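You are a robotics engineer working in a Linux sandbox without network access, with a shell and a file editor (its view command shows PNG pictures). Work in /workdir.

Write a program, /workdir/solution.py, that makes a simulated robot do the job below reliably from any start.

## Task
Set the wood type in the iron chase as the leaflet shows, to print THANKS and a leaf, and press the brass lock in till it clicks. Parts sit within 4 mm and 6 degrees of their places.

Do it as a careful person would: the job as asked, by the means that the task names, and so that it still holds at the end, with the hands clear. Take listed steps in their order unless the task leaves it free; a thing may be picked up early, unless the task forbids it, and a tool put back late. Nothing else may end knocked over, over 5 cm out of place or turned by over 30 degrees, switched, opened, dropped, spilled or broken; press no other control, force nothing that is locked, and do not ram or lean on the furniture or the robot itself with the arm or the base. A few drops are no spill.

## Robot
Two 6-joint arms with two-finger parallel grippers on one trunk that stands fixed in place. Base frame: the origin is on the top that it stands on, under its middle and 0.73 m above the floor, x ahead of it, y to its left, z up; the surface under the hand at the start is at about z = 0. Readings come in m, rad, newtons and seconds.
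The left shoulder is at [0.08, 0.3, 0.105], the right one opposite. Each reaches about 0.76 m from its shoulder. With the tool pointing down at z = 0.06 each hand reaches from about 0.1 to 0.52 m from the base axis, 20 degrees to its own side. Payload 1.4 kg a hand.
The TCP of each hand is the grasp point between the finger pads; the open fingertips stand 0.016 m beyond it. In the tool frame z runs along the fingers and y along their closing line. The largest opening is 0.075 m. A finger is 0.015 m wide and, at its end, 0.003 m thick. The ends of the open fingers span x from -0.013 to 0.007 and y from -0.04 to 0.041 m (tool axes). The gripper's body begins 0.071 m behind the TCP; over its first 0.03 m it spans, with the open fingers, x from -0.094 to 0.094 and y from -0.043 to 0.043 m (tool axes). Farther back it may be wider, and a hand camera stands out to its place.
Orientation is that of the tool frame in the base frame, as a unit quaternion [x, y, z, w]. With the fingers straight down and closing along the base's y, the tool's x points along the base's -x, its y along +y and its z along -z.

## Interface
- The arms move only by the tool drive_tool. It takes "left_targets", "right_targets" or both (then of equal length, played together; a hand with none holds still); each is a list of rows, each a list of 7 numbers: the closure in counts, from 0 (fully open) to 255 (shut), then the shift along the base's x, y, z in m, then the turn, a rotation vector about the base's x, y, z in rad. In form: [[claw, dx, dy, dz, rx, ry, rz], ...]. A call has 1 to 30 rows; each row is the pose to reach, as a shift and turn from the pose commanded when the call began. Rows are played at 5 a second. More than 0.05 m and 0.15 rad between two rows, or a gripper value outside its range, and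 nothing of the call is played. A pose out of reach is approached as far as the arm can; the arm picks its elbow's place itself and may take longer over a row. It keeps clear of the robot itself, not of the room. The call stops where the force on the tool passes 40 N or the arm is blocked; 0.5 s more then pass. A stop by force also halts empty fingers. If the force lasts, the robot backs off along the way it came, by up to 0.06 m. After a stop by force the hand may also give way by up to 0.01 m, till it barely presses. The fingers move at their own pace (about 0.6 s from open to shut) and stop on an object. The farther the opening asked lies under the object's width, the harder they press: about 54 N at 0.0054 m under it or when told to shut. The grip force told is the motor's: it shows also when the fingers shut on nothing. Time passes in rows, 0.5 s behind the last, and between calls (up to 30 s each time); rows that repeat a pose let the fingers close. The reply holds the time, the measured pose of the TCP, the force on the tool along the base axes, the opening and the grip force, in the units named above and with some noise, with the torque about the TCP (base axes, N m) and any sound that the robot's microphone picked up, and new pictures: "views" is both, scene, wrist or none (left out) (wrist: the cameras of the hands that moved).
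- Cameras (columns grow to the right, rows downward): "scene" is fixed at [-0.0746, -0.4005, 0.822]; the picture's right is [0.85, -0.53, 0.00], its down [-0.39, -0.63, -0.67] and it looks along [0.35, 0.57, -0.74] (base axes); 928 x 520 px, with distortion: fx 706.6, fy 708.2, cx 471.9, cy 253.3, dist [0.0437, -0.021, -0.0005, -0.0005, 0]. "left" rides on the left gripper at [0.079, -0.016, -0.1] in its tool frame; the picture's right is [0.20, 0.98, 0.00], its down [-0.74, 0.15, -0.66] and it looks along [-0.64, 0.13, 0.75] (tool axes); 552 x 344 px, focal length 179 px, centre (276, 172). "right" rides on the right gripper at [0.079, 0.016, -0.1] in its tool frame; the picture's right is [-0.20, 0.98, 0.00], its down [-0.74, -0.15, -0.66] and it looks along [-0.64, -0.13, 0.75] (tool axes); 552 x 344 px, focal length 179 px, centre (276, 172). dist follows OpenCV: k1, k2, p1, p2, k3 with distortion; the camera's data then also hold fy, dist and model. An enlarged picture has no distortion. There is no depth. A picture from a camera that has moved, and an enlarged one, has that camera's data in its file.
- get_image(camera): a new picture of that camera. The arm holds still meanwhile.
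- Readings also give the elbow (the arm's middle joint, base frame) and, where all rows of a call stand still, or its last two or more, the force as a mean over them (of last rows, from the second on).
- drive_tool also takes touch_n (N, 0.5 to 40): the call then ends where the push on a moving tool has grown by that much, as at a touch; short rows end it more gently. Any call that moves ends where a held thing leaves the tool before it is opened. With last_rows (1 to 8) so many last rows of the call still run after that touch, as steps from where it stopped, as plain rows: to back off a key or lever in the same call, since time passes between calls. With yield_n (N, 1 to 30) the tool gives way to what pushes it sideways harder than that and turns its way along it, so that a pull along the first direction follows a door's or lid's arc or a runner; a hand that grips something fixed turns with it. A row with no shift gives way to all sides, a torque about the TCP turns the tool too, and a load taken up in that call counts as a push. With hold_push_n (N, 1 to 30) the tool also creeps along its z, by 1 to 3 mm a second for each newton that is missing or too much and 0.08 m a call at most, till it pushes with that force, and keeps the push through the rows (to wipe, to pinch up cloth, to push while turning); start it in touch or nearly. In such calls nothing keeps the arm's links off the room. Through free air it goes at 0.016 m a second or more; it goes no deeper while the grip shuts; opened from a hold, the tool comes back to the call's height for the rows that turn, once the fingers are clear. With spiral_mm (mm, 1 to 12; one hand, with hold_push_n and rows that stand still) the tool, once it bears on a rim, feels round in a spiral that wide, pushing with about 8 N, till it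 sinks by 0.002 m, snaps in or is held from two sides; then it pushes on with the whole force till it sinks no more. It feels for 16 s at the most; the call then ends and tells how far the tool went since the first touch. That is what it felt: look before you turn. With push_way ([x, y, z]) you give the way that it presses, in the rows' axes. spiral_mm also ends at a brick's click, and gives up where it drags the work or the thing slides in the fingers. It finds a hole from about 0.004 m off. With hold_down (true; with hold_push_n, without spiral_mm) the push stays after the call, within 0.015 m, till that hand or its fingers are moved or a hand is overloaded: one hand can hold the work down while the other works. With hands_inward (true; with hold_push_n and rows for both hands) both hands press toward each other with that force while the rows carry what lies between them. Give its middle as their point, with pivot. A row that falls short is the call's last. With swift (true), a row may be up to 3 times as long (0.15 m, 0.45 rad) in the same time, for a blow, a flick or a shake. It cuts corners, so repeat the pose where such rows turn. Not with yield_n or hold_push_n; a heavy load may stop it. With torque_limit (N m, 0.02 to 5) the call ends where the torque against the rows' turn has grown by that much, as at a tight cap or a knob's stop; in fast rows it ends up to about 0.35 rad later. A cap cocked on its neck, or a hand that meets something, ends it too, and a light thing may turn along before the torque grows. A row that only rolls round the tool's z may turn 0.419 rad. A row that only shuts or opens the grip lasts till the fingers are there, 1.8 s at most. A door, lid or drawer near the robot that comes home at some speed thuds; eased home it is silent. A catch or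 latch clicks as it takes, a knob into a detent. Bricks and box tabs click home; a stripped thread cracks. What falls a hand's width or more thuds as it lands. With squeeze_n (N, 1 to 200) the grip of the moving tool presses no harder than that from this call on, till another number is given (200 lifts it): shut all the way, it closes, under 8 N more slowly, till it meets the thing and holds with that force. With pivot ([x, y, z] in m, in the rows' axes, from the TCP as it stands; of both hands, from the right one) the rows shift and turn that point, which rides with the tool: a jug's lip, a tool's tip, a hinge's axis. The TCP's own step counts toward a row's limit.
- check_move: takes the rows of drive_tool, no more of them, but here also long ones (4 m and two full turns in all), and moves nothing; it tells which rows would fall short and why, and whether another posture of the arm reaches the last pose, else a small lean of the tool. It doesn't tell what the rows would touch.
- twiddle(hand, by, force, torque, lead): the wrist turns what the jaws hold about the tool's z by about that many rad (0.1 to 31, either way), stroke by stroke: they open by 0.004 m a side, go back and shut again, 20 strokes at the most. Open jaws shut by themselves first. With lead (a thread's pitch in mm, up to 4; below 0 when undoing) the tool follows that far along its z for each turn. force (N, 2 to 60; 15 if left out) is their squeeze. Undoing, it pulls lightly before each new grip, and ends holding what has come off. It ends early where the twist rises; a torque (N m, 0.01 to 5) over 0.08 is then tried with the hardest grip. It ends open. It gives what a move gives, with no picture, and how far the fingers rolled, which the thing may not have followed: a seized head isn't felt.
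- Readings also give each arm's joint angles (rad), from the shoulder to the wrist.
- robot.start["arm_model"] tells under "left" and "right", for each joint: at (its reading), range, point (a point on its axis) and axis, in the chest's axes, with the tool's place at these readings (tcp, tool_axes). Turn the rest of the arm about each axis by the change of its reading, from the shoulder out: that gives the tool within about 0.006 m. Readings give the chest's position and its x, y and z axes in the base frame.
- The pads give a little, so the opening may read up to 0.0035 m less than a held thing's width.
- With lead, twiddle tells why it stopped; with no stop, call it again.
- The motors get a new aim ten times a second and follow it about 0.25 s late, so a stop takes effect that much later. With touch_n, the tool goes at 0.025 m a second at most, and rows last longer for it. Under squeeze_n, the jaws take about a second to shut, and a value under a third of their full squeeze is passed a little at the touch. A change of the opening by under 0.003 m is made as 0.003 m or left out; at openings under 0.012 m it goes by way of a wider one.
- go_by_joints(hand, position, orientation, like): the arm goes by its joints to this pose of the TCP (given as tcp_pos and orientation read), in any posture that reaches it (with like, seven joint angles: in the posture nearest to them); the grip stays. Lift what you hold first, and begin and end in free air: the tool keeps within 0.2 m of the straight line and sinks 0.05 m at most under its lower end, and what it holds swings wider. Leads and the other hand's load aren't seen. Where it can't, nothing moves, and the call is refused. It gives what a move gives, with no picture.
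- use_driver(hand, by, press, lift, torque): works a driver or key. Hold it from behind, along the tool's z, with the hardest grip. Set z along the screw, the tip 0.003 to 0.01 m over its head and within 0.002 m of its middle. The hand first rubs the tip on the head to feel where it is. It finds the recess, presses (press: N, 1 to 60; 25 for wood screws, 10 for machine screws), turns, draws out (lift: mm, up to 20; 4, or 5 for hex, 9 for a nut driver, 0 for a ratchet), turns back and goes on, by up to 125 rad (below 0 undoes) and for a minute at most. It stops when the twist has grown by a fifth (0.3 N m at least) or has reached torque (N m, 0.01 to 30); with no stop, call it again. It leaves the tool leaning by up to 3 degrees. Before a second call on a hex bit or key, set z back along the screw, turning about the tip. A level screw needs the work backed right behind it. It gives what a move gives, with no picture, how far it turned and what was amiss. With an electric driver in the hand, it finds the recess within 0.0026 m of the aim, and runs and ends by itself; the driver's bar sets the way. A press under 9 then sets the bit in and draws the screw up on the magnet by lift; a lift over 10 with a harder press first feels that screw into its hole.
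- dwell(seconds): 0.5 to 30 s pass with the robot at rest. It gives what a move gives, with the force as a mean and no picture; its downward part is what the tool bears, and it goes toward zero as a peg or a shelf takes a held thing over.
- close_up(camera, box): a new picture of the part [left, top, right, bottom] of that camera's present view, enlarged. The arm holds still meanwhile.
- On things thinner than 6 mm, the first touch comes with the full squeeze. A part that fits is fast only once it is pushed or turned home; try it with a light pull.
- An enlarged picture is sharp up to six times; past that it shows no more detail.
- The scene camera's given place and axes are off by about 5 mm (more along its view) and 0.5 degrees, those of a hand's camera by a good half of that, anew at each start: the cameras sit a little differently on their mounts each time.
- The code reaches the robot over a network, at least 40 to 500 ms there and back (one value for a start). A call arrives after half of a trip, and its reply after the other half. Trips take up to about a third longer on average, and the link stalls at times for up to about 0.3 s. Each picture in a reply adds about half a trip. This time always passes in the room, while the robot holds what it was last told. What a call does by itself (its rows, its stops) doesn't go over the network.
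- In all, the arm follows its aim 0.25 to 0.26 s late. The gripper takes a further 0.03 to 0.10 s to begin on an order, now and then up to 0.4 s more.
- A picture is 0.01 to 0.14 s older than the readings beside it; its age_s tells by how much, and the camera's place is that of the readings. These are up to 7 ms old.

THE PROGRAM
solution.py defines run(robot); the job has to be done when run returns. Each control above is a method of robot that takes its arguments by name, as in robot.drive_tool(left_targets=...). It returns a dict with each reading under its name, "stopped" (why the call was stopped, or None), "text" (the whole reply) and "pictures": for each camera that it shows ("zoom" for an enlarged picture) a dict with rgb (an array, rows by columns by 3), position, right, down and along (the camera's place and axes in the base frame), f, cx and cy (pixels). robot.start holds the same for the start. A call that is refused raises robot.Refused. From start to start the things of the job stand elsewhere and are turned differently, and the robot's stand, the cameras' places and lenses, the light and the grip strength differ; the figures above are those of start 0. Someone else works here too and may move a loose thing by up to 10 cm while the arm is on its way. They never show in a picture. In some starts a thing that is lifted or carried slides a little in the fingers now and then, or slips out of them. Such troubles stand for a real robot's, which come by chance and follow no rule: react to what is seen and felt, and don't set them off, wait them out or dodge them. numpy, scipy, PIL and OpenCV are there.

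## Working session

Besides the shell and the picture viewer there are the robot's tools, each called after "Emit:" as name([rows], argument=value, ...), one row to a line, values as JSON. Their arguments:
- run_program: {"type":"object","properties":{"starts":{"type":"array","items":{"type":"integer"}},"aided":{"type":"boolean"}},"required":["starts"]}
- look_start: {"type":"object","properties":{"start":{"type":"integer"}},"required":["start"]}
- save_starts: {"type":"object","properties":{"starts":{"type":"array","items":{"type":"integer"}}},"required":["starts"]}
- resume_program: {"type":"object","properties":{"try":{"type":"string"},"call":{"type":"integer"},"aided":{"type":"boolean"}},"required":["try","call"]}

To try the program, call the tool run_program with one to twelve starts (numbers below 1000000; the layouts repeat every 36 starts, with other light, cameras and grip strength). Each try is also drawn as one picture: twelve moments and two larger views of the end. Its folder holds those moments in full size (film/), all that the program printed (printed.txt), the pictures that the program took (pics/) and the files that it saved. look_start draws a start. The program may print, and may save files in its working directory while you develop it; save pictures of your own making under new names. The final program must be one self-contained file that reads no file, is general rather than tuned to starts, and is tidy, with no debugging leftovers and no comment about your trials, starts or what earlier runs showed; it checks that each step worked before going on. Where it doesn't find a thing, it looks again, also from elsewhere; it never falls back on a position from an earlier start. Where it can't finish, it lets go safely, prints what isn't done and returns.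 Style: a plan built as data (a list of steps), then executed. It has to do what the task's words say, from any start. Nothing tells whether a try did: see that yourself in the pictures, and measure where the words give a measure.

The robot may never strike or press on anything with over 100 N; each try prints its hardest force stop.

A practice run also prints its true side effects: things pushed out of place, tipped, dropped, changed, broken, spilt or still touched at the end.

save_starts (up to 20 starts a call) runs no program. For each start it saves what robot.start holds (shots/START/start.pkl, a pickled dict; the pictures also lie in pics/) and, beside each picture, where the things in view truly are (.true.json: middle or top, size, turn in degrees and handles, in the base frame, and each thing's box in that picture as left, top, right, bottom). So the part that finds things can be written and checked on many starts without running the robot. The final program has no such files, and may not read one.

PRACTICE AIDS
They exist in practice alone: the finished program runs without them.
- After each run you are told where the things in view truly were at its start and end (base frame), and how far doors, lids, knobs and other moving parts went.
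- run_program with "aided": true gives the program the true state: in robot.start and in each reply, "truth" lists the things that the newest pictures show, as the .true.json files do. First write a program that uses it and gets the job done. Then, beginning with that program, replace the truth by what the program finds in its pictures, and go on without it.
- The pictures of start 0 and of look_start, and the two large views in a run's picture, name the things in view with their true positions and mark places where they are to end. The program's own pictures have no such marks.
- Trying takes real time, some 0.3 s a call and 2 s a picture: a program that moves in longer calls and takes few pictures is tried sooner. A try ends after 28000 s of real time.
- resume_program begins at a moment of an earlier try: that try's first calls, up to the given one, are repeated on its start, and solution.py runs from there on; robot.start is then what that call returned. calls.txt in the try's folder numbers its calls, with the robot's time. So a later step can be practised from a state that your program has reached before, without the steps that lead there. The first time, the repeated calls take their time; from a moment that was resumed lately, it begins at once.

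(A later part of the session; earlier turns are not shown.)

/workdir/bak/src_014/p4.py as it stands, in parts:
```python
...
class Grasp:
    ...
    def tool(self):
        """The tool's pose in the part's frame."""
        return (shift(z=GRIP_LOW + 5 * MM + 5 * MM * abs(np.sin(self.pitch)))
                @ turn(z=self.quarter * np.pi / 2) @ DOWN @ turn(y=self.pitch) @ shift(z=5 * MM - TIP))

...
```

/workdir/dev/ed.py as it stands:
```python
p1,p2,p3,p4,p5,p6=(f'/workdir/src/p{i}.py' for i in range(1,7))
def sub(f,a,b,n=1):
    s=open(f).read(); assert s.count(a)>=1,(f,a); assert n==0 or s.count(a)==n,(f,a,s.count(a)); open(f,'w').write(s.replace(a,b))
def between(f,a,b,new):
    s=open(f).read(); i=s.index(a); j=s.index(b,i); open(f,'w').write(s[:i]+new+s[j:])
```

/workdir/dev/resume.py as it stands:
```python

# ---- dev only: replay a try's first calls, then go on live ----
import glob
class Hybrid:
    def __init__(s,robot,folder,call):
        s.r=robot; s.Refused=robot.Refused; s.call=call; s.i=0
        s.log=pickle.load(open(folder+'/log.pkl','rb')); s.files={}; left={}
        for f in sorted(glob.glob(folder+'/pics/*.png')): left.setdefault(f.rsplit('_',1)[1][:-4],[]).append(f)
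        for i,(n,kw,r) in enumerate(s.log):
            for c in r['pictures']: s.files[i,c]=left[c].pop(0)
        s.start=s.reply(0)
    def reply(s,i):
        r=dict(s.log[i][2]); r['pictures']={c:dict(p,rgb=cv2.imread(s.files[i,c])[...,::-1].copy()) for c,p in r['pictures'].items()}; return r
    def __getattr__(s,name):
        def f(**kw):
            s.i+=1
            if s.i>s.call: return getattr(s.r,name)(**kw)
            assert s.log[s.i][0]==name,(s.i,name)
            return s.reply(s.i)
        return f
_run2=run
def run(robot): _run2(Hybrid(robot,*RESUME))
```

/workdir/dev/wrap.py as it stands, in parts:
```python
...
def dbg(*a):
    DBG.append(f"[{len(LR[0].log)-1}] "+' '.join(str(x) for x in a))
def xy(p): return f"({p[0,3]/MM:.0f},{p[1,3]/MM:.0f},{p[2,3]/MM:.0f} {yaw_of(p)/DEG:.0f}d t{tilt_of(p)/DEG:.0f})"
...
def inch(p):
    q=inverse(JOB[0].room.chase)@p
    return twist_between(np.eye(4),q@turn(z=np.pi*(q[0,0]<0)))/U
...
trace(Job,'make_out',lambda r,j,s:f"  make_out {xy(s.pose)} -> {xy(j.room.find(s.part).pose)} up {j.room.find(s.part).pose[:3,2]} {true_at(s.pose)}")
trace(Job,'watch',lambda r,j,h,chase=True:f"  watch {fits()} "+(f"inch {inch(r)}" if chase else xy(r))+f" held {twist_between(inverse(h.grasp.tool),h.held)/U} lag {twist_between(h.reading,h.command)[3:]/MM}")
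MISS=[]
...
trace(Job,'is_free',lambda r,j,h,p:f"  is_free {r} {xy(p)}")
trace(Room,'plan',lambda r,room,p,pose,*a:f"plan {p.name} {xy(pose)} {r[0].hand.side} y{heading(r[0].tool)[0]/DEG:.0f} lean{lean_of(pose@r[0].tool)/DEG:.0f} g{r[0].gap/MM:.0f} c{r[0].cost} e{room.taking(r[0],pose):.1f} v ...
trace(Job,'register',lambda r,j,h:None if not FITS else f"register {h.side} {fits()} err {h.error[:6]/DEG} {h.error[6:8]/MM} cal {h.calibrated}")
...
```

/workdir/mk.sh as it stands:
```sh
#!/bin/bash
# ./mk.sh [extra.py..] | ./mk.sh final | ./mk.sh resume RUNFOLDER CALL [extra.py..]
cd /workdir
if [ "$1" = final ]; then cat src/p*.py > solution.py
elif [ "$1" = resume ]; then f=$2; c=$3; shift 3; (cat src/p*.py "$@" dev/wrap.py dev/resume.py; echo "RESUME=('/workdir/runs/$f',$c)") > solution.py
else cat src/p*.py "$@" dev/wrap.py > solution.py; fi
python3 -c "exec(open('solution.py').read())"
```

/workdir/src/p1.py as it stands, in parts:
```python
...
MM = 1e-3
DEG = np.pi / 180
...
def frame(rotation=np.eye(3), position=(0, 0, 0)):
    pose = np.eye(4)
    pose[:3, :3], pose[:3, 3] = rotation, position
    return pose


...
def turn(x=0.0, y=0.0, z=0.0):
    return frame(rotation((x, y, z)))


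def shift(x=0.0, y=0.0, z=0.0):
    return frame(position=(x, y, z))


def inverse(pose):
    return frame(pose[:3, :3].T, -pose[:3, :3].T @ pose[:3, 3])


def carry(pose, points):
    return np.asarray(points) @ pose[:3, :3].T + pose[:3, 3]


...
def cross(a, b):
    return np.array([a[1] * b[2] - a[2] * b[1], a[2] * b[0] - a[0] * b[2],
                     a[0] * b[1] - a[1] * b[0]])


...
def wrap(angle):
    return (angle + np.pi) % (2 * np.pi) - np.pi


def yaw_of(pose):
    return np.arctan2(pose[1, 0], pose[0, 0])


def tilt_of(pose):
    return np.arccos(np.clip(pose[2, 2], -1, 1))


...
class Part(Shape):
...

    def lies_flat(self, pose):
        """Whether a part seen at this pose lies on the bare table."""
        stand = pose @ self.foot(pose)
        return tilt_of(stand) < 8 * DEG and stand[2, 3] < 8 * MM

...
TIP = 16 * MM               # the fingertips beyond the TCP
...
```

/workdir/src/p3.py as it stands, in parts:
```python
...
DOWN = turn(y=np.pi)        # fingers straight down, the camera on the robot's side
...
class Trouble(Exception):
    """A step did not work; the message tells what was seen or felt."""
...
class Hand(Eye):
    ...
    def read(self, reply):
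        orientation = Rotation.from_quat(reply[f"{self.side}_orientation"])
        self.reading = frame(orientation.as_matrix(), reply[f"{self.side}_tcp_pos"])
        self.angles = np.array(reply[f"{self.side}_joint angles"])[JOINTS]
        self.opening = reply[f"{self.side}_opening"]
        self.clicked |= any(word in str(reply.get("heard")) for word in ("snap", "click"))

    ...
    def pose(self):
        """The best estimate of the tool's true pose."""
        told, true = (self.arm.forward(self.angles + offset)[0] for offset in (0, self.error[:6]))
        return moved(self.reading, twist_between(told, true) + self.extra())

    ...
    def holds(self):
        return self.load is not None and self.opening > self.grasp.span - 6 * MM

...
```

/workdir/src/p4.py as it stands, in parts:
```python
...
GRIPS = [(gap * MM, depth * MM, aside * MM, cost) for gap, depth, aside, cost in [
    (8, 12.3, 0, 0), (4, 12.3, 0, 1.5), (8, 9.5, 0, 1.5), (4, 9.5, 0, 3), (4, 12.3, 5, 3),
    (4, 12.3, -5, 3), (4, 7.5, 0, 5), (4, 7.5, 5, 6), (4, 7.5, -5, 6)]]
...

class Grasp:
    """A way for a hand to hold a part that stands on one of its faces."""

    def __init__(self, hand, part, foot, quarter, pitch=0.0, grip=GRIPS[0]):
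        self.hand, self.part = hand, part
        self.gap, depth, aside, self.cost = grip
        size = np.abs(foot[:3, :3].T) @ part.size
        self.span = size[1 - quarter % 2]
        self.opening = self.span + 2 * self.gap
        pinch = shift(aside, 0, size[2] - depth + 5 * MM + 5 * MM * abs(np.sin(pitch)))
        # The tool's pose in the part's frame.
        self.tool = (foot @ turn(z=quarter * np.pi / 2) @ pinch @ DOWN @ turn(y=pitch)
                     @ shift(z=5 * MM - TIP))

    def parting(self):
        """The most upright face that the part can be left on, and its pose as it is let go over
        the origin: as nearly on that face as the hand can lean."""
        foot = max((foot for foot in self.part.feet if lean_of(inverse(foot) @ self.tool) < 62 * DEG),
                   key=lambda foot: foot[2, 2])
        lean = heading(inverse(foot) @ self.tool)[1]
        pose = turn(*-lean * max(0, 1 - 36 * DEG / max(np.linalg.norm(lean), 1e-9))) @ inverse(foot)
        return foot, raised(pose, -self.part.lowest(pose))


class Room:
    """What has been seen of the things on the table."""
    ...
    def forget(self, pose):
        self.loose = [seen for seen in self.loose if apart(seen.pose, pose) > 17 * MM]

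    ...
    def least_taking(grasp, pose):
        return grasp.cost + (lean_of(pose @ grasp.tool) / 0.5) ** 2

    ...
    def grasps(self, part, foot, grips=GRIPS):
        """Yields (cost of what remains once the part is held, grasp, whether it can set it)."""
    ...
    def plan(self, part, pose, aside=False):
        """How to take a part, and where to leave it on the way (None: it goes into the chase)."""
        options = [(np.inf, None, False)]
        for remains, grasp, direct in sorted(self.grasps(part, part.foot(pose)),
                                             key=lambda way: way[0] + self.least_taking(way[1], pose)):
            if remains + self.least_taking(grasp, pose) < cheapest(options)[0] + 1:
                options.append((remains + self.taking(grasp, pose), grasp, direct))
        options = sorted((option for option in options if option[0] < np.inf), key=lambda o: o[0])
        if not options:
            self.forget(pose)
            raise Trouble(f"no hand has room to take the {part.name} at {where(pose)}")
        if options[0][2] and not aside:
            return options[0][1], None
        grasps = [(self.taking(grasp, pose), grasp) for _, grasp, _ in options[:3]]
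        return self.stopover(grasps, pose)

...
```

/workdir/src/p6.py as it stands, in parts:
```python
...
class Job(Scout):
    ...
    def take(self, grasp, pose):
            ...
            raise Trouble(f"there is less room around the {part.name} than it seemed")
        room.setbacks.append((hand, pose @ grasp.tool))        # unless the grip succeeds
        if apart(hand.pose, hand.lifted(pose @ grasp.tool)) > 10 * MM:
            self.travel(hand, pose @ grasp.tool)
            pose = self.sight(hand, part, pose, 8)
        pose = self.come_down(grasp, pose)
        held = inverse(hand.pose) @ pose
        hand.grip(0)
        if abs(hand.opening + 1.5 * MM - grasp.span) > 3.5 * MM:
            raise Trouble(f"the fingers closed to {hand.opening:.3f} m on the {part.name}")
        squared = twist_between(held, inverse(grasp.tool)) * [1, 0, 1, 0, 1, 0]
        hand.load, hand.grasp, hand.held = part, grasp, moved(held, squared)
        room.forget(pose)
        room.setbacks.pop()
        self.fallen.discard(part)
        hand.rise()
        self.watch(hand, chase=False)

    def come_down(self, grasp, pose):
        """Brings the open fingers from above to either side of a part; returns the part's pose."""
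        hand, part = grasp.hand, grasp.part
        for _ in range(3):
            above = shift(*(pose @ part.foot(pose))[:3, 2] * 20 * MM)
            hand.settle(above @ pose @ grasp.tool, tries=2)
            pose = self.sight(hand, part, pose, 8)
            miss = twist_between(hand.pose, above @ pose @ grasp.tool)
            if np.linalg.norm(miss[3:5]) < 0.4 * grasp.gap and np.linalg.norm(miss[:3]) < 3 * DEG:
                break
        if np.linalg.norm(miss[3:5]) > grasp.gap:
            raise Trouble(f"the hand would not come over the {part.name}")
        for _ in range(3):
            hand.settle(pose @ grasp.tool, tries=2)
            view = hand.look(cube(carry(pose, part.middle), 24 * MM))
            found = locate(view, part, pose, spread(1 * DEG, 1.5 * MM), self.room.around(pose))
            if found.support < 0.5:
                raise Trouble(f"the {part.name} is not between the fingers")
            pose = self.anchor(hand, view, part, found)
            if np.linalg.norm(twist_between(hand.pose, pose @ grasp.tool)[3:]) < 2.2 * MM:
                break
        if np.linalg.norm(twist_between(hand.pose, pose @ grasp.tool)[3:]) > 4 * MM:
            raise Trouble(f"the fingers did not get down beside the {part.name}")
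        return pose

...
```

```bash
cd /workdir && python3 - <<'E'
exec(open('dev/ed.py').read())
between(p4,"class Grasp:","    def parting(self):",'''class Grasp:
    """A way for a hand to hold a part that stands on `foot`, a frame given in the part's own."""

    def __init__(self, hand, part, foot, quarter, pitch=0.0, grip=GRIPS[0]):
        self.hand, self.part, self.foot = hand, part, foot
        self.gap, depth, aside, self.cost = grip
        height = np.abs(foot[:3, 2]) @ part.size
        pinch = shift(aside, 0, height - depth + 5 * MM + 5 * MM * abs(np.sin(pitch)))
        # The tool's pose in the part's frame.
        self.tool = (foot @ turn(z=quarter * np.pi / 2) @ pinch @ DOWN @ turn(y=pitch)
                     @ shift(z=5 * MM - TIP))
        self.axis = np.abs(self.tool[:3, 1]).argmax()      # the part's axis between the fingers
        self.width, self.span = part.size[self.axis], np.abs(self.tool[:3, 1]) @ part.size
        self.opening = self.span + 2 * self.gap

    def gripped(self, held, width):
        """A part's pose in the tool frame once the fingers have closed on it to a width.  They
        centre it, and they square it unless it is caught cornerwise."""
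        x, _, z = carry(held, self.part.middle)
        axis = held[:3, self.axis] * np.sign(held[1, self.axis])
        spin = cross(axis, (0, 1, 0)) / np.sinc(np.arccos(min(axis[1], 1)) / np.pi)
        squared = width < self.width + 3.5 * MM
        return shift(x, 0, z) @ turn(*spin * squared) @ frame(held[:3, :3]) @ shift(*-self.part.middle)

''')
sub(p3,"self.opening > self.grasp.span - 6 * MM","self.opening > self.grasp.width - 6 * MM")
between(p6,"        if abs(hand.opening + 1.5 * MM - grasp.span)","        room.forget(pose)",'''        width = hand.opening + 1.5 * MM
        if not grasp.width - 3.5 * MM < width < grasp.span + 3.5 * MM:
            raise Trouble(f"the fingers closed to {hand.opening:.3f} m on the {part.name}")
        hand.load, hand.grasp, hand.held = part, grasp, grasp.gripped(held, width)
''')
sub(p6,"(pose @ part.foot(pose))[:3, 2]","(pose @ grasp.foot)[:3, 2]")
sub(p1,'''    def lies_flat(self, pose):''','''    def footings(self, pose):
        """Frames to grip the part by: its lowest face and, if it leans, a level one."""
        foot = self.foot(pose)
        if tilt_of(pose @ foot) < 8 * DEG:
            return [foot]
        x, y, z = carry(pose, self.middle)
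        base = z + 7 * MM - np.abs(pose[2, :3]) @ self.size
        return [foot, inverse(pose) @ shift(x, y, base) @ turn(z=yaw_of(pose @ foot))]

    def lies_flat(self, pose):''')
sub(p4,'''        for remains, grasp, direct in sorted(self.grasps(part, part.foot(pose)),
                                             key=lambda way: way[0] + self.least_taking(way[1], pose)):''','''        ways = [way for foot in part.footings(pose) for way in self.grasps(part, foot)]
        ways.sort(key=lambda way: way[0] + self.least_taking(way[1], pose))
        for remains, grasp, direct in ways:''')
sub(p4,"        self.opening = self.span + 2 * self.gap\n","        self.opening = self.span + 2 * self.gap\n        self.cost += 3 * (self.span > self.width + 2 * MM)\n")
sub('dev/wrap.py'," g{r[0].gap/MM:.0f}"," w{r[0].width/MM:.0f}/{r[0].span/MM:.0f} g{r[0].gap/MM:.0f}")
sub('dev/wrap.py','''(f"inch {inch(r)}" if chase else xy(r))''','''(f"inch {inch(r)}" if chase else f"LIFTED {h.opening} "+xy(r))''')
E
cat > dev/inject.json <<'E'
[{"leaf":["chase",0,3,18,0],"S":["chase",0,0,18,0],"K":["chase",0,9,18,0],"N":["chase",0,-5,25,8],"A":["chase",-22,0,20,0],"H":["chase",0,3,12,20],"T":["chase",-4,0,18,0],"lock":["table",-60,0,0]},
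 {"leaf":["chase",5,-14,18,0],"S":["chase",-6,-3,25,0],"K":["chase",-10,5,25,-15],"N":["chase",0,-5,25,8],"A":["chase",0,16,20,0],"H":["chase",-30,4,20,20],"T":["chase",-3,-3,20,0],"lock":["chase",0,2,18,0]}]
E
./mk.sh dev/inject.py; cat > dev/rec.sh <<'E'
#!/bin/bash
# recovery view of dbg
for r in "$@"; do echo "## $r"; grep -E "PRINT|plan|LIFTED|make_out|STOPPED|Error|File|cpu" runs/$r/dbg.txt | grep -v "injected slip" | awk '/inject /{f=1} /plan .* t0\) .*via None/{f=0} f||/PRINT|cpu.*pics/' | sed -E 's/ held .*//; s/ cpu [0-9]+$//' | uniq -f1 | cut -c1-170; done
E
chmod +x dev/rec.sh
```

```text
(no output)
```

Emit:
run_program(starts=[0,16], aided=true)

```text
start 0: the program ran to its end; ended at 357 s after 189 calls; force stops 0; side effects: none; picture: runs/020_start0/film.png
truly, at the start (base frame, m): leaf block middle [0.288, 0.358, 0.012], turned -1.0 degrees; letter s block middle [0.245, -0.044, 0.012], turned 90.0 degrees; letter k block middle [0.233, 0.159, 0.012], turned 44.0 degrees; letter n block middle [0.433, 0.181, 0.012], turned 67.0 degrees; letter a block middle [0.228, 0.091, 0.012], turned 36.0 degrees; letter h block middle [0.376, -0.1, 0.012], turned -167.0 degrees; letter t block middle [0.426, 0.309, 0.012], turned 128.0 degrees; brass lock middle [0.255, 0.238, 0.011], turned -138.0 degrees; leaf pane middle [0.365, -0.307, 0.01], turned -165.0 degrees; leaf pane middle [0.48, -0.307, 0.01], turned 35.0 degrees; leaf pane middle [0.345, -0.235, 0.01], turned 91.0 degrees; leaf pane middle [0.479, -0.228, 0.01], turned 134.0 degrees; iron chase middle [0.34, 0.11, 0.012], turned -90.0 degrees; large silicone mat middle [0.36, -0.49, 0.001], turned -90.0 degrees; leaf frame middle [0.36, -0.492, 0.006], turned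 -90.0 degrees; thanks type leaflet middle [0.57, 0.079, 0.133], turned -91.0 degrees
truly, at the end (base frame, m): leaf block middle [0.34, 0.189, 0.024], turned -90.0 degrees; letter s block middle [0.34, 0.162, 0.029], turned 88.0 degrees; letter k block middle [0.233, 0.159, 0.012], turned 44.0 degrees; letter n block middle [0.433, 0.181, 0.012], turned 67.0 degrees; letter a block middle [0.228, 0.091, 0.012], turned 36.0 degrees; letter h block middle [0.376, -0.1, 0.012], turned -167.0 degrees; letter t block middle [0.426, 0.309, 0.012], turned 128.0 degrees; brass lock middle [0.255, 0.238, 0.011], turned -138.0 degrees; leaf pane middle [0.25, -0.329, 0.01], turned 74.0 degrees; leaf pane middle [0.237, -0.241, 0.01], turned 89.0 degrees; leaf pane middle [0.365, -0.307, 0.01], turned -165.0 degrees; leaf pane middle [0.345, -0.235, 0.01], turned 91.0 degrees; iron chase middle [0.34, 0.11, 0.012], turned -90.0 degrees; large silicone mat middle [0.36, -0.49, 0.001], turned -90.0 degrees; leaf frame middle [0.36, -0.492, 0.006], turned -90.0 degrees; leaf pane middle [0.48, -0.307, 0.01], turned 35.0 degrees
leaf: injected slip; trying again
S: injected slip; trying again
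S: something holds the left hand back; trying again
S: there is no free place to put the S down; trying again
S: there is no free place to put the S down; trying again
S: there is no free place to put the S down; trying again
S: there is no free place to put the S down; trying again
S: there is no free place to put the S down; trying again
S: there is no free place to put the S down; trying again
set: the S could not be taken; trying again
S: there is no free place to put the S down; trying again
S: there is no free place to put the S down; trying again
S: there is no free place to put the S down; trying again
S: there is no free place to put the S down; trying again
S: there is no free place to put the S down; trying again
S: there is no free place to put the S down; trying again
S: there is no free place to put the S down; trying again
S: there is no free place to put the S down; trying again
set: the S could not be taken; trying again
S: there is no free place to put the S down; trying again
S: there is no free place to put the S down; trying again
S: there is no free place to put the S down; trying again
S: there is no free place to put the S down; trying again
S: there is no free place to put the S down; trying again
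S: there is no free place to put the S down; trying again
S: there is no free place to put the S down; trying again
S: there is no free place to put the S down; trying again
Stopped: the S could not be taken. Not done: set S, set K, set N, set A, set H, set T, proofread, set lock, press lock, inspect.

start 16: the program ran to its end; ended at 377 s after 230 calls; force stops 0; side effects: none; picture: runs/020_start16/film.png
truly, at the start (base frame, m): leaf block middle [0.226, 0.326, 0.012], turned 162.0 degrees; letter s block middle [0.311, -0.164, 0.012], turned -163.0 degrees; letter k block middle [0.389, 0.38, 0.012], turned 40.0 degrees; letter n block middle [0.205, 0.073, 0.012], turned 27.0 degrees; letter a block middle [0.126, -0.069, 0.012], turned 164.0 degrees; letter h block middle [0.101, 0.151, 0.012], turned 173.0 degrees; letter t block middle [0.221, 0.205, 0.012], turned 70.0 degrees; brass lock middle [0.261, -0.101, 0.011], turned -154.0 degrees; leaf pane middle [0.365, -0.307, 0.01], turned -165.0 degrees; leaf pane middle [0.48, -0.307, 0.01], turned 35.0 degrees; leaf pane middle [0.345, -0.235, 0.01], turned 91.0 degrees; leaf pane middle [0.479, -0.228, 0.01], turned 134.0 degrees; leaf pane middle [0.25, -0.329, 0.01], turned 74.0 degrees; leaf pane middle [0.237, -0.241, 0.01], turned 89.0 degrees; thanks type leaflet middle [0.535, 0.126, 0.133], turned -85.0 degrees; iron chase middle [0.34, 0.11, 0.012], turned -90.0 degrees
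truly, at the end (base frame, m): leaf block middle [0.34, 0.19, 0.024], turned -90.0 degrees; letter s block middle [0.342, 0.158, 0.029], turned -91.0 degrees; letter k block middle [0.389, 0.38, 0.012], turned 40.0 degrees; letter n block middle [0.205, 0.073, 0.012], turned 27.0 degrees; letter a block middle [0.126, -0.069, 0.012], turned 164.0 degrees; letter h block middle [0.101, 0.151, 0.012], turned 173.0 degrees; letter t block middle [0.221, 0.205, 0.012], turned 70.0 degrees; brass lock middle [0.261, -0.101, 0.011], turned -154.0 degrees; leaf pane middle [0.25, -0.329, 0.01], turned 74.0 degrees; leaf pane middle [0.237, -0.241, 0.01], turned 89.0 degrees; leaf pane middle [0.365, -0.307, 0.01], turned -165.0 degrees; leaf pane middle [0.345, -0.235, 0.01], turned 91.0 degrees; iron chase middle [0.34, 0.11, 0.012], turned -90.0 degrees; large silicone mat middle [0.36, -0.49, 0.001], turned -90.0 degrees; leaf frame middle [0.36, -0.492, 0.006], turned -90.0 degrees; leaf pane middle [0.48, -0.307, 0.01], turned 35.0 degrees
leaf: injected slip; trying again
S: injected slip; trying again
S: something holds the left hand back; trying again
S: there is less room around the S than it seemed; trying again
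S: there is less room around the S than it seemed; trying again
S: there is no free place to put the S down; trying again
S: there is no free place to put the S down; trying again
S: there is no free place to put the S down; trying again
set: the S could not be taken; trying again
S: there is no free place to put the S down; trying again
S: there is no free place to put the S down; trying again
S: there is no free place to put the S down; trying again
S: there is no free place to put the S down; trying again
S: there is no free place to put the S down; trying again
S: there is no free place to put the S down; trying again
S: there is no free place to put the S down; trying again
S: there is no free place to put the S down; trying again
set: the S could not be taken; trying again
S: there is no free place to put the S down; trying again
S: there is no free place to put the S down; trying again
S: there is no free place to put the S down; trying again
S: there is no free place to put the S down; trying again
S: there is no free place to put the S down; trying again
S: there is no free place to put the S down; trying again
S: there is no free place to put the S down; trying again
S: there is no free place to put the S down; trying again
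Stopped: the S could not be taken. Not done: set S, set K, set N, set A, set H, set T, proofread, set lock, press lock, inspect.
```

```bash
cd /workdir && wc -l src/*.py && ls runs | tail -20 && cat dev/inject.json && cat dev/rec.sh
```

```text
   357 src/p1.py
   446 src/p2.py
   355 src/p3.py
   326 src/p4.py
   302 src/p5.py
   408 src/p6.py
  2194 total
013_start6
014_start10
014_start11
014_start12
014_start7
014_start8
014_start9
015_start10
015_start12
015_start6
016_start10
017_start10
017_start13
017_start14
017_start15
018_start0
019_start0
019_start16
020_start0
020_start16
[{"leaf": ["chase", 0, 3, 18, 0], "S": ["chase", 0, 0, 18, 0], "K": ["chase", 0, 9, 18, 0], "N": ["chase", 0, -5, 25, 8], "A": ["chase", -22, 0, 20, 0], "H": ["chase", 0, 3, 12, 20], "T": ["chase", -4, 0, 18, 0], "lock": ["table", -60, 0, 0]}, {"leaf": ["chase", 5, -14, 18, 0], "S": ["chase", -6, -3, 25, 0], "K": ["chase", -10, 5, 25, -15], "N": ["chase", 0, -5, 25, 8], "A": ["chase", 0, 16, 20, 0], "H": ["chase", -30, 4, 20, 20], "T": ["chase", -3, -3, 20, 0], "lock": ["chase", 0, 2, 18, 0]}]#!/bin/bash
# recovery view of dbg
for r in "$@"; do echo "## $r"; grep -E "PRINT|plan|LIFTED|make_out|STOPPED|Error|File|cpu" runs/$r/dbg.txt | grep -v "injected slip" | awk '/inject /{f=1} /plan .* t0\) .*via None/{f=0} f||/PRINT|cpu.*pics/' | sed -E 's/ held .*//; s/ cpu [0-9]+$//' | uniq -f1 | cut -c1-170; done
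```

```bash
cd /workdir && cat src/p1*.py
```

```text
"""Set wood type in the iron chase as the leaflet shows, and press the brass lock home.

The arms' readings are off by several degrees, so every grasp and every insertion is steered by
the hand cameras: models of the parts are fitted to the pictures, and each fit also teaches the
hand where it truly is.  Lengths are in metres, poses are 4 x 4 matrices in the base frame.
"""
import itertools
from dataclasses import dataclass

import cv2
import numpy as np
from scipy.ndimage import maximum_filter
from scipy.spatial.transform import Rotation

MM = 1e-3
DEG = np.pi / 180

# The job: each step is (action, part).  The row is built from the chase's far end to its pin.
PLAN = [
    ("survey", None),
    ("set", "leaf"), ("set", "S"), ("set", "K"),
    ("set", "N"), ("set", "A"),
    ("set", "H"), ("set", "T"),
    ("proofread", None),
    ("set", "lock"),
    ("press", "lock"),
    ("inspect", None),
]
ROW = [name for action, name in PLAN if action == "set" and name != "lock"]


# ---------------------------------------------------------------------------------------------
# Poses
# ---------------------------------------------------------------------------------------------

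def frame(rotation=np.eye(3), position=(0, 0, 0)):
    pose = np.eye(4)
    pose[:3, :3], pose[:3, 3] = rotation, position
    return pose


def rotation(vector):
    return cv2.Rodrigues(np.asarray(vector, float))[0]


def turn(x=0.0, y=0.0, z=0.0):
    return frame(rotation((x, y, z)))


def shift(x=0.0, y=0.0, z=0.0):
    return frame(position=(x, y, z))


def inverse(pose):
    return frame(pose[:3, :3].T, -pose[:3, :3].T @ pose[:3, 3])


def carry(pose, points):
    return np.asarray(points) @ pose[:3, :3].T + pose[:3, 3]


def moved(pose, twist):
    """The pose turned about its own origin by twist[:3] and shifted by twist[3:] (base axes)."""
    return frame(rotation(twist[:3]) @ pose[:3, :3], pose[:3, 3] + twist[3:])


def twist_between(start, goal):
    spin = goal[:3, :3] @ start[:3, :3].T
    axis = (spin - spin.T)[[2, 0, 1], [1, 2, 0]] / 2
    sine, cosine = np.sqrt(axis @ axis), (np.trace(spin) - 1) / 2
    if cosine < -0.99:
        axis = Rotation.from_matrix(spin).as_rotvec()
    elif sine > 1e-9:
        axis *= np.arctan2(sine, cosine) / sine
    return np.concatenate([axis, goal[:3, 3] - start[:3, 3]])


def straight(start, goal, step):
    """Poses from just after `start` to `goal`, at most `step` apart."""
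    twist = twist_between(start, goal)
    count = int(max(np.linalg.norm(twist[3:]) / step, np.linalg.norm(twist[:3]) / 0.1)) + 1
    return [moved(start, twist * (i + 1) / count) for i in range(count)]


def angle_between(a, b):
    return np.linalg.norm(twist_between(a, b)[:3])


def cross(a, b):
    return np.array([a[1] * b[2] - a[2] * b[1], a[2] * b[0] - a[0] * b[2],
                     a[0] * b[1] - a[1] * b[0]])


def lever(offset):
    """Turns a twist about one point into the same twist about the point `offset` from it."""
    matrix = np.eye(6)
    matrix[3:, :3] = np.cross(np.eye(3), offset).T
    return matrix


def spread(angles, lengths):
    """The covariance of a twist with these standard deviations."""
    return np.diag(np.r_[np.broadcast_to(angles, 3), np.broadcast_to(lengths, 3)] ** 2)


def in_base_axes(covariance, pose):
    axes = np.kron(np.eye(2), pose[:3, :3])
    return axes @ covariance @ axes.T


def wrap(angle):
    return (angle + np.pi) % (2 * np.pi) - np.pi


def yaw_of(pose):
    return np.arctan2(pose[1, 0], pose[0, 0])


def tilt_of(pose):
    return np.arccos(np.clip(pose[2, 2], -1, 1))


def levelled(pose, height=0.0):
    return shift(*pose[:2, 3], height) @ turn(z=yaw_of(pose))


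def raised(pose, height):
    return shift(z=height) @ pose


def apart(a, b):
    """The level distance between two poses."""
    return np.linalg.norm(a[:2, 3] - b[:2, 3])


def where(pose):
    return "({:.3f}, {:.3f}, {:.3f})".format(*pose[:3, 3])


def grid(*axes):
    return np.stack(np.meshgrid(*axes, indexing="ij"), -1).reshape(-1, len(axes))


def millimetres(text):
    return np.array([[float(n) for n in point.split(",")] for point in text.split()]) * MM


# ---------------------------------------------------------------------------------------------
# Models of the things
# ---------------------------------------------------------------------------------------------

GREY, IRON, IRON_TOP, INK, WOOD = range(5)
LIGHTNESS = np.array([1.0, 0.0, 0.2, 0.15, 0.75])
WOOD_TINTS, BRASS_TINTS = (0.85, 1.54), (1.54, 2.4)     # (green - blue) / (red - green)

DEPTH = 32 * MM             # every part, across the chase
TYPE_HIGH = 23.3 * MM
FLOOR = 12 * MM             # the pocket's floor and rim above the table
RIM = 23 * MM
POCKET = np.array([95.6, 16.85]) * MM
FRAME = np.array([110.3, 32.1]) * MM
BED = np.array([113, 36]) * MM
PIN = np.array([84.15, 0, 24]) * MM
HOLE = np.array([(np.cos(a), np.sin(a), 0) for a in np.arange(0, 360, 30) * DEG]) * 3.5 * MM

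LEAFLET_HALF_WIDTH, LEAFLET_SLANT, LEAFLET_LEAN = 0.21, 0.305, 30 * DEG
# The wood-coloured drawings on the leaflet: left, right, bottom, top on its face.
LEAFLET_PRINT = millimetres("""-65,-182,55,75 166,143,50,86 84,-28,68,88 126,112,116,138
    82,25,184,214 -126,-171,183,217 -23,-72,183,217 -138,-152,248,270 -178,-192,248,270
    -77,-90,248,270 -36,-52,248,270""")


class Shape:
    """A rigid thing made of boxes, perhaps with a raised glyph (clockwise outlines) on top."""

    def __init__(self, boxes, glyph=(), spacing=1 * MM):
        self.boxes = [(np.array(low), np.array(high), stuff) for low, high, stuff in boxes]
        self.low = np.min([box[0] for box in self.boxes], axis=0)
        self.high = np.max([box[1] for box in self.boxes], axis=0)
        self.corners = grid(*zip(self.low, self.high))
        self.glyph = glyph
        lines = []
        for low, high, _ in self.boxes:
            corners = grid(*zip(low, high))
            lines += [(corners[i], corners[i + bit])
                      for i in range(8) for bit in (1, 2, 4) if not i & bit]
        self.points, self.tangents, self.lines = self.sample(lines, spacing)
        if glyph:
            lines = [(np.r_[a, 0], np.r_[b, 0])
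                     for ring in glyph for a, b in zip(ring, np.roll(ring, -1, axis=0))]
            self.glyph_points, self.glyph_tangents, self.glyph_lines = self.sample(lines, 0.8 * spacing)
            self.stencil = np.zeros((400, 400), np.uint8)
            cv2.fillPoly(self.stencil, [np.int32(ring / (0.1 * MM) + 200) for ring in glyph], 1)

    @staticmethod
    def sample(lines, spacing):
        points, tangents, numbers = [], [], []
        for number, (a, b) in enumerate(lines):
            length = np.linalg.norm(b - a)
            count = max(1, int(length / spacing))
            points += [a + (b - a) * (i + 0.5) / count for i in range(count)]
            tangents += [(b - a) / length] * count
            numbers += [number] * count
        return np.array(points), np.array(tangents), np.array(numbers)

    def outline(self, eye):
        """Points, directions and numbers of the edges that may show from `eye` (shape's frame)."""
        if not self.glyph or eye[2] < 2 * TYPE_HIGH:
            return self.points, self.tangents, self.lines
        points, tangents = self.glyph_points.copy(), self.glyph_tangents
        facing = np.cross(tangents, eye - points)[:, 2] > 0
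        points[:, 2] = np.where(facing, self.high[2], TYPE_HIGH)
        return (np.vstack([self.points, points]), np.vstack([self.tangents, tangents]),
                np.r_[self.lines, self.glyph_lines + len(self.lines)])

    def cast(self, eye, rays):
        """How far along each ray the shape is met, and what it is made of there."""
        depth, stuff = np.full(len(rays), np.inf), np.full(len(rays), GREY)
        rays = np.where(np.abs(rays) < 1e-9, 1e-9, rays)
        for low, high, material in self.boxes:
            a, b = (low - eye) / rays, (high - eye) / rays
            entries = np.minimum(a, b)
            enter, leave = entries.max(1), np.maximum(a, b).min(1)
            hit = (enter < leave) & (enter > 0) & (enter < depth)
            depth[hit], stuff[hit] = enter[hit], material
            if material == IRON:
                stuff[hit & (entries.argmax(1) == 2)] = IRON_TOP
        for height in np.linspace(self.high[2] + 1e-6, TYPE_HIGH, 5) if self.glyph else ():
            along = (height - eye[2]) / rays[:, 2]
            cell = np.clip((eye[:2] + rays[:, :2] * along[:, None]) / (0.1 * MM) + 200, 0, 399)
            inked = self.stencil[cell[:, 1].astype(int), cell[:, 0].astype(int)] > 0
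            hit = inked & (along > 0) & (along < depth)
            depth[hit], stuff[hit] = along[hit], INK
        return depth, stuff


class Part(Shape):
    """A block.  Its origin is the middle of its foot; x runs along the row, y up the glyph."""

    def __init__(self, name, width, height, symmetric, *outlines):
        self.name, self.width, self.height = name, width * MM, height * MM
        self.symmetric = symmetric
        self.tints = WOOD_TINTS if outlines else BRASS_TINTS
        self.size = np.array([self.width, DEPTH, TYPE_HIGH if outlines else self.height])
        self.middle = self.size * [0, 0, 0.5]
        # For each face, the frame in which the part stands on it.  Its proper foot comes first.
        faces = [turn(*DEG * np.array(angles)) for angles in
                 ((0, 0), (90, 0), (-90, 0), (0, 90), (0, -90), (180, 0))]
        self.feet = [shift(*self.middle) @ face @ shift(z=-np.abs(face[:3, 2]) @ self.size / 2)
                     for face in faces]
        half = self.size[:2] / 2
        super().__init__([((*-half, 0), (*half, self.height), WOOD)],
                         [millimetres(text) for text in outlines])

    def marks(self, eye):
        """Layers of outlines that show dark from `eye`: the glyph, or the hole under the lock."""
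        if not self.glyph:
            return [[HOLE]] * bool(eye[2] < 0)
        return [[np.c_[ring, np.full(len(ring), height)] for ring in self.glyph]
                for height in (self.height + 0.4 * MM, TYPE_HIGH - 0.4 * MM) if eye[2] > TYPE_HIGH]

    def foot(self, pose):
        """The frame of the face that is lowest at this pose."""
        return max(self.feet, key=lambda foot: (pose @ foot)[2, 2])

    def footings(self, pose):
        """Frames to grip the part by: its lowest face and, if it leans, a level one."""
        foot = self.foot(pose)
        if tilt_of(pose @ foot) < 8 * DEG:
            return [foot]
        x, y, z = carry(pose, self.middle)
        base = z + 7 * MM - np.abs(pose[2, :3]) @ self.size
        return [foot, inverse(pose) @ shift(x, y, base) @ turn(z=yaw_of(pose @ foot))]

    def lies_flat(self, pose):
        """Whether a part seen at this pose lies on the bare table."""
        stand = pose @ self.foot(pose)
        return tilt_of(stand) < 8 * DEG and stand[2, 3] < 8 * MM

    def laid_flat(self, pose):
        foot = self.foot(pose)
        return levelled(pose @ foot) @ inverse(foot)

    def lowest(self, pose):
        return carry(pose, self.corners)[:, 2].min()

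    def likenesses(self, pose):
        """The poses in which the part looks as it does in this one."""
        return [pose, pose @ turn(z=np.pi)] if self.symmetric else [pose]

    def nearest(self, pose, other):
        """That likeness of `pose` which is turned least from `other`."""
        return min(self.likenesses(pose), key=lambda like: angle_between(like, other))


PARTS = {part.name: part for part in [
    Part("leaf", 30, 21, False,
         """-6.7,13.8 -5.6,12.1 -4.6,11.2 -3.2,11 -1.6,7 0.8,11 2.8,11.1 3.9,11.9 6.4,12 6.8,6.9
         5.6,4.5 5.9,2.4 11.8,1.4 10.8,-1.6 11.4,-4.4 7.4,-6.1 8,-9.4 8.9,-10.6 4.8,-11.6
         1.8,-10.5 0.4,-10.4 -0.6,-13.1 -2,-10.8 -2.3,-9 -3.5,-9.1 -2.3,-13.6 -3.4,-13.8
         -4.5,-10.2 -5,-7.2 -8.6,-7.6 -10,-2.2 -12.4,1.8 -12.2,2.7 -10.6,2.8 -10.6,6.2
         -11.6,9.8 -9.6,9"""),
    Part("S", 20, 21, True,
         """0.2,12.75 2.8,12.25 5.5,10.8 7.4,8.4 8.1,6 8.05,3.7 6.8,0.9 5,-0.85 2.75,-1.95
         -1.3,-2.6 -2.9,-3.6 -3.55,-5.2 -2.8,-6.9 -1.4,-7.7 0,-8 2.2,-7.35 3.6,-5.5 7.7,-7.55
         6.6,-9.6 4.75,-11.3 2.45,-12.35 -0.2,-12.75 -2.8,-12.25 -5.5,-10.8 -7.4,-8.4 -8.1,-6
         -8.05,-3.7 -6.8,-0.9 -5,0.85 -2.75,1.95 1.3,2.6 2.9,3.6 3.55,5.2 2.8,6.9 1.4,7.7 0,8
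         -2.2,7.35 -3.6,5.5 -7.7,7.55 -6.6,9.6 -4.75,11.3 -2.45,12.35"""),
    Part("K", 22, 21, False,
         """-9,12.6 -3,12.6 4.5,3.2 4.5,12.6 9.3,12.6 9.3,-12.6 4.5,-12.6 4.5,-4.7 2.2,-1.7
         -3.7,-12.6 -9.1,-12.6 -1,2.4"""),
    Part("N", 24, 21, True,
         """-10.1,12.6 -5.4,12.6 -5.4,-4.3 5,12.6 10.1,12.6 10.1,-12.6 5.4,-12.6 5.4,4.3
         -5,-12.6 -10.1,-12.6"""),
    Part("A", 26, 21, False,
         "-3.3,12.7 3.3,12.7 11.25,-12.6 6.25,-12.6 4.55,-7.2 -4.55,-7.2 -6.25,-12.6 -11.25,-12.6",
         "0,7.5 -3.1,-2.5 3.1,-2.5"),
    Part("H", 23, 21, True,
         """-9.6,12.6 -4.95,12.6 -4.95,2.35 4.95,2.35 4.95,12.6 9.6,12.6 9.6,-12.6 4.95,-12.6
         4.95,-2.35 -4.95,-2.35 -4.95,-12.6 -9.6,-12.6"""),
    Part("T", 21, 21, False,
         "-8.65,12.6 8.65,12.6 8.65,8.25 2.35,8.25 2.35,-12.6 -2.35,-12.6 -2.35,8.25 -8.65,8.25"),
    Part("lock", 22, 22.5, True),
]}

# The chase's origin is the middle of its foot; x runs along the pocket toward the pin.
CHASE = Shape([
    ((*-BED, 0), (*BED, FLOOR - 2 * MM), IRON),
    ((*-BED, FLOOR - 2 * MM), (*BED, FLOOR), GREY),
    ((-FRAME[0], POCKET[1], FLOOR), (FRAME[0], FRAME[1], RIM), IRON),
    ((-FRAME[0], -FRAME[1], FLOOR), (FRAME[0], -POCKET[1], RIM), IRON),
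    ((-FRAME[0], -POCKET[1], FLOOR), (-POCKET[0], POCKET[1], RIM), IRON),
    ((POCKET[0], -POCKET[1], FLOOR), (FRAME[0], POCKET[1], RIM), IRON),
], spacing=1.6 * MM)

# The left hand's fingers as its camera sees them (tool frame, fingers shut), for the finger at
# -y and the one at +y.  The first TIP_POINTS points outline the tip.  The right hand mirrors it.
FINGER_OUTLINES = {
    -1: millimetres("""3.3,2.1,3 7,0.1,13.5 7.9,-1.4,13.5 7.3,-2.5,13.5 3.8,-8.6,-8
        7,-25,-54 11,-23,-66 -20,-30,-75 -45,2,-57 -3.7,3.2,-16"""),
    1: millimetres("""-3.6,0.2,14 6.8,0.1,14 7.4,1.6,14 7.1,3.1,14 5.8,8.7,-8
        15,21,-56 10,27,-72 -20,25,-80 -44,2,-45 -10.2,0.2,7.7"""),
}
TIP_POINTS = 5
PALM = millimetres("-30,-70,-62 -30,70,-62 -30,70,-200 -30,-70,-200")
TIP = 16 * MM               # the fingertips beyond the TCP
WIDEST = 75 * MM

# Balls (x, y, z, radius; tool frame) that cover the left hand and its shut +y finger.
HAND_BALLS = millimetres("""85,-17,-107,18 55,-11,-112,10 20,-5,-115,12 -44,0,-120,32 -44,0,-160,32
    -80,0,-100,18 -15,33,-82,15 -15,-33,-82,15 -86,35,-79,12 -86,-35,-79,12 -86,35,-95,12
    -86,-35,-95,12 -86,0,-79,12""")
FINGER_BALLS = millimetres("""4,1,12,4 -2,1,12,4 3,3,3,6 -6,3,2,6 1,6,-10,9 -12,6,-12,9
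    0,10,-32,13 -24,10,-38,13 2,14,-58,14 -38,16,-62,16 -68,14,-66,14""")
# The same for the robot's mast and the feet of its arms (base frame).
ROBOT_BALLS = millimetres("""0,0,10,60 0,0,70,50 -10,0,130,40 -30,0,190,35 -50,0,250,35
    60,300,30,45 70,300,100,52 60,-300,30,45 70,-300,100,52""")
```

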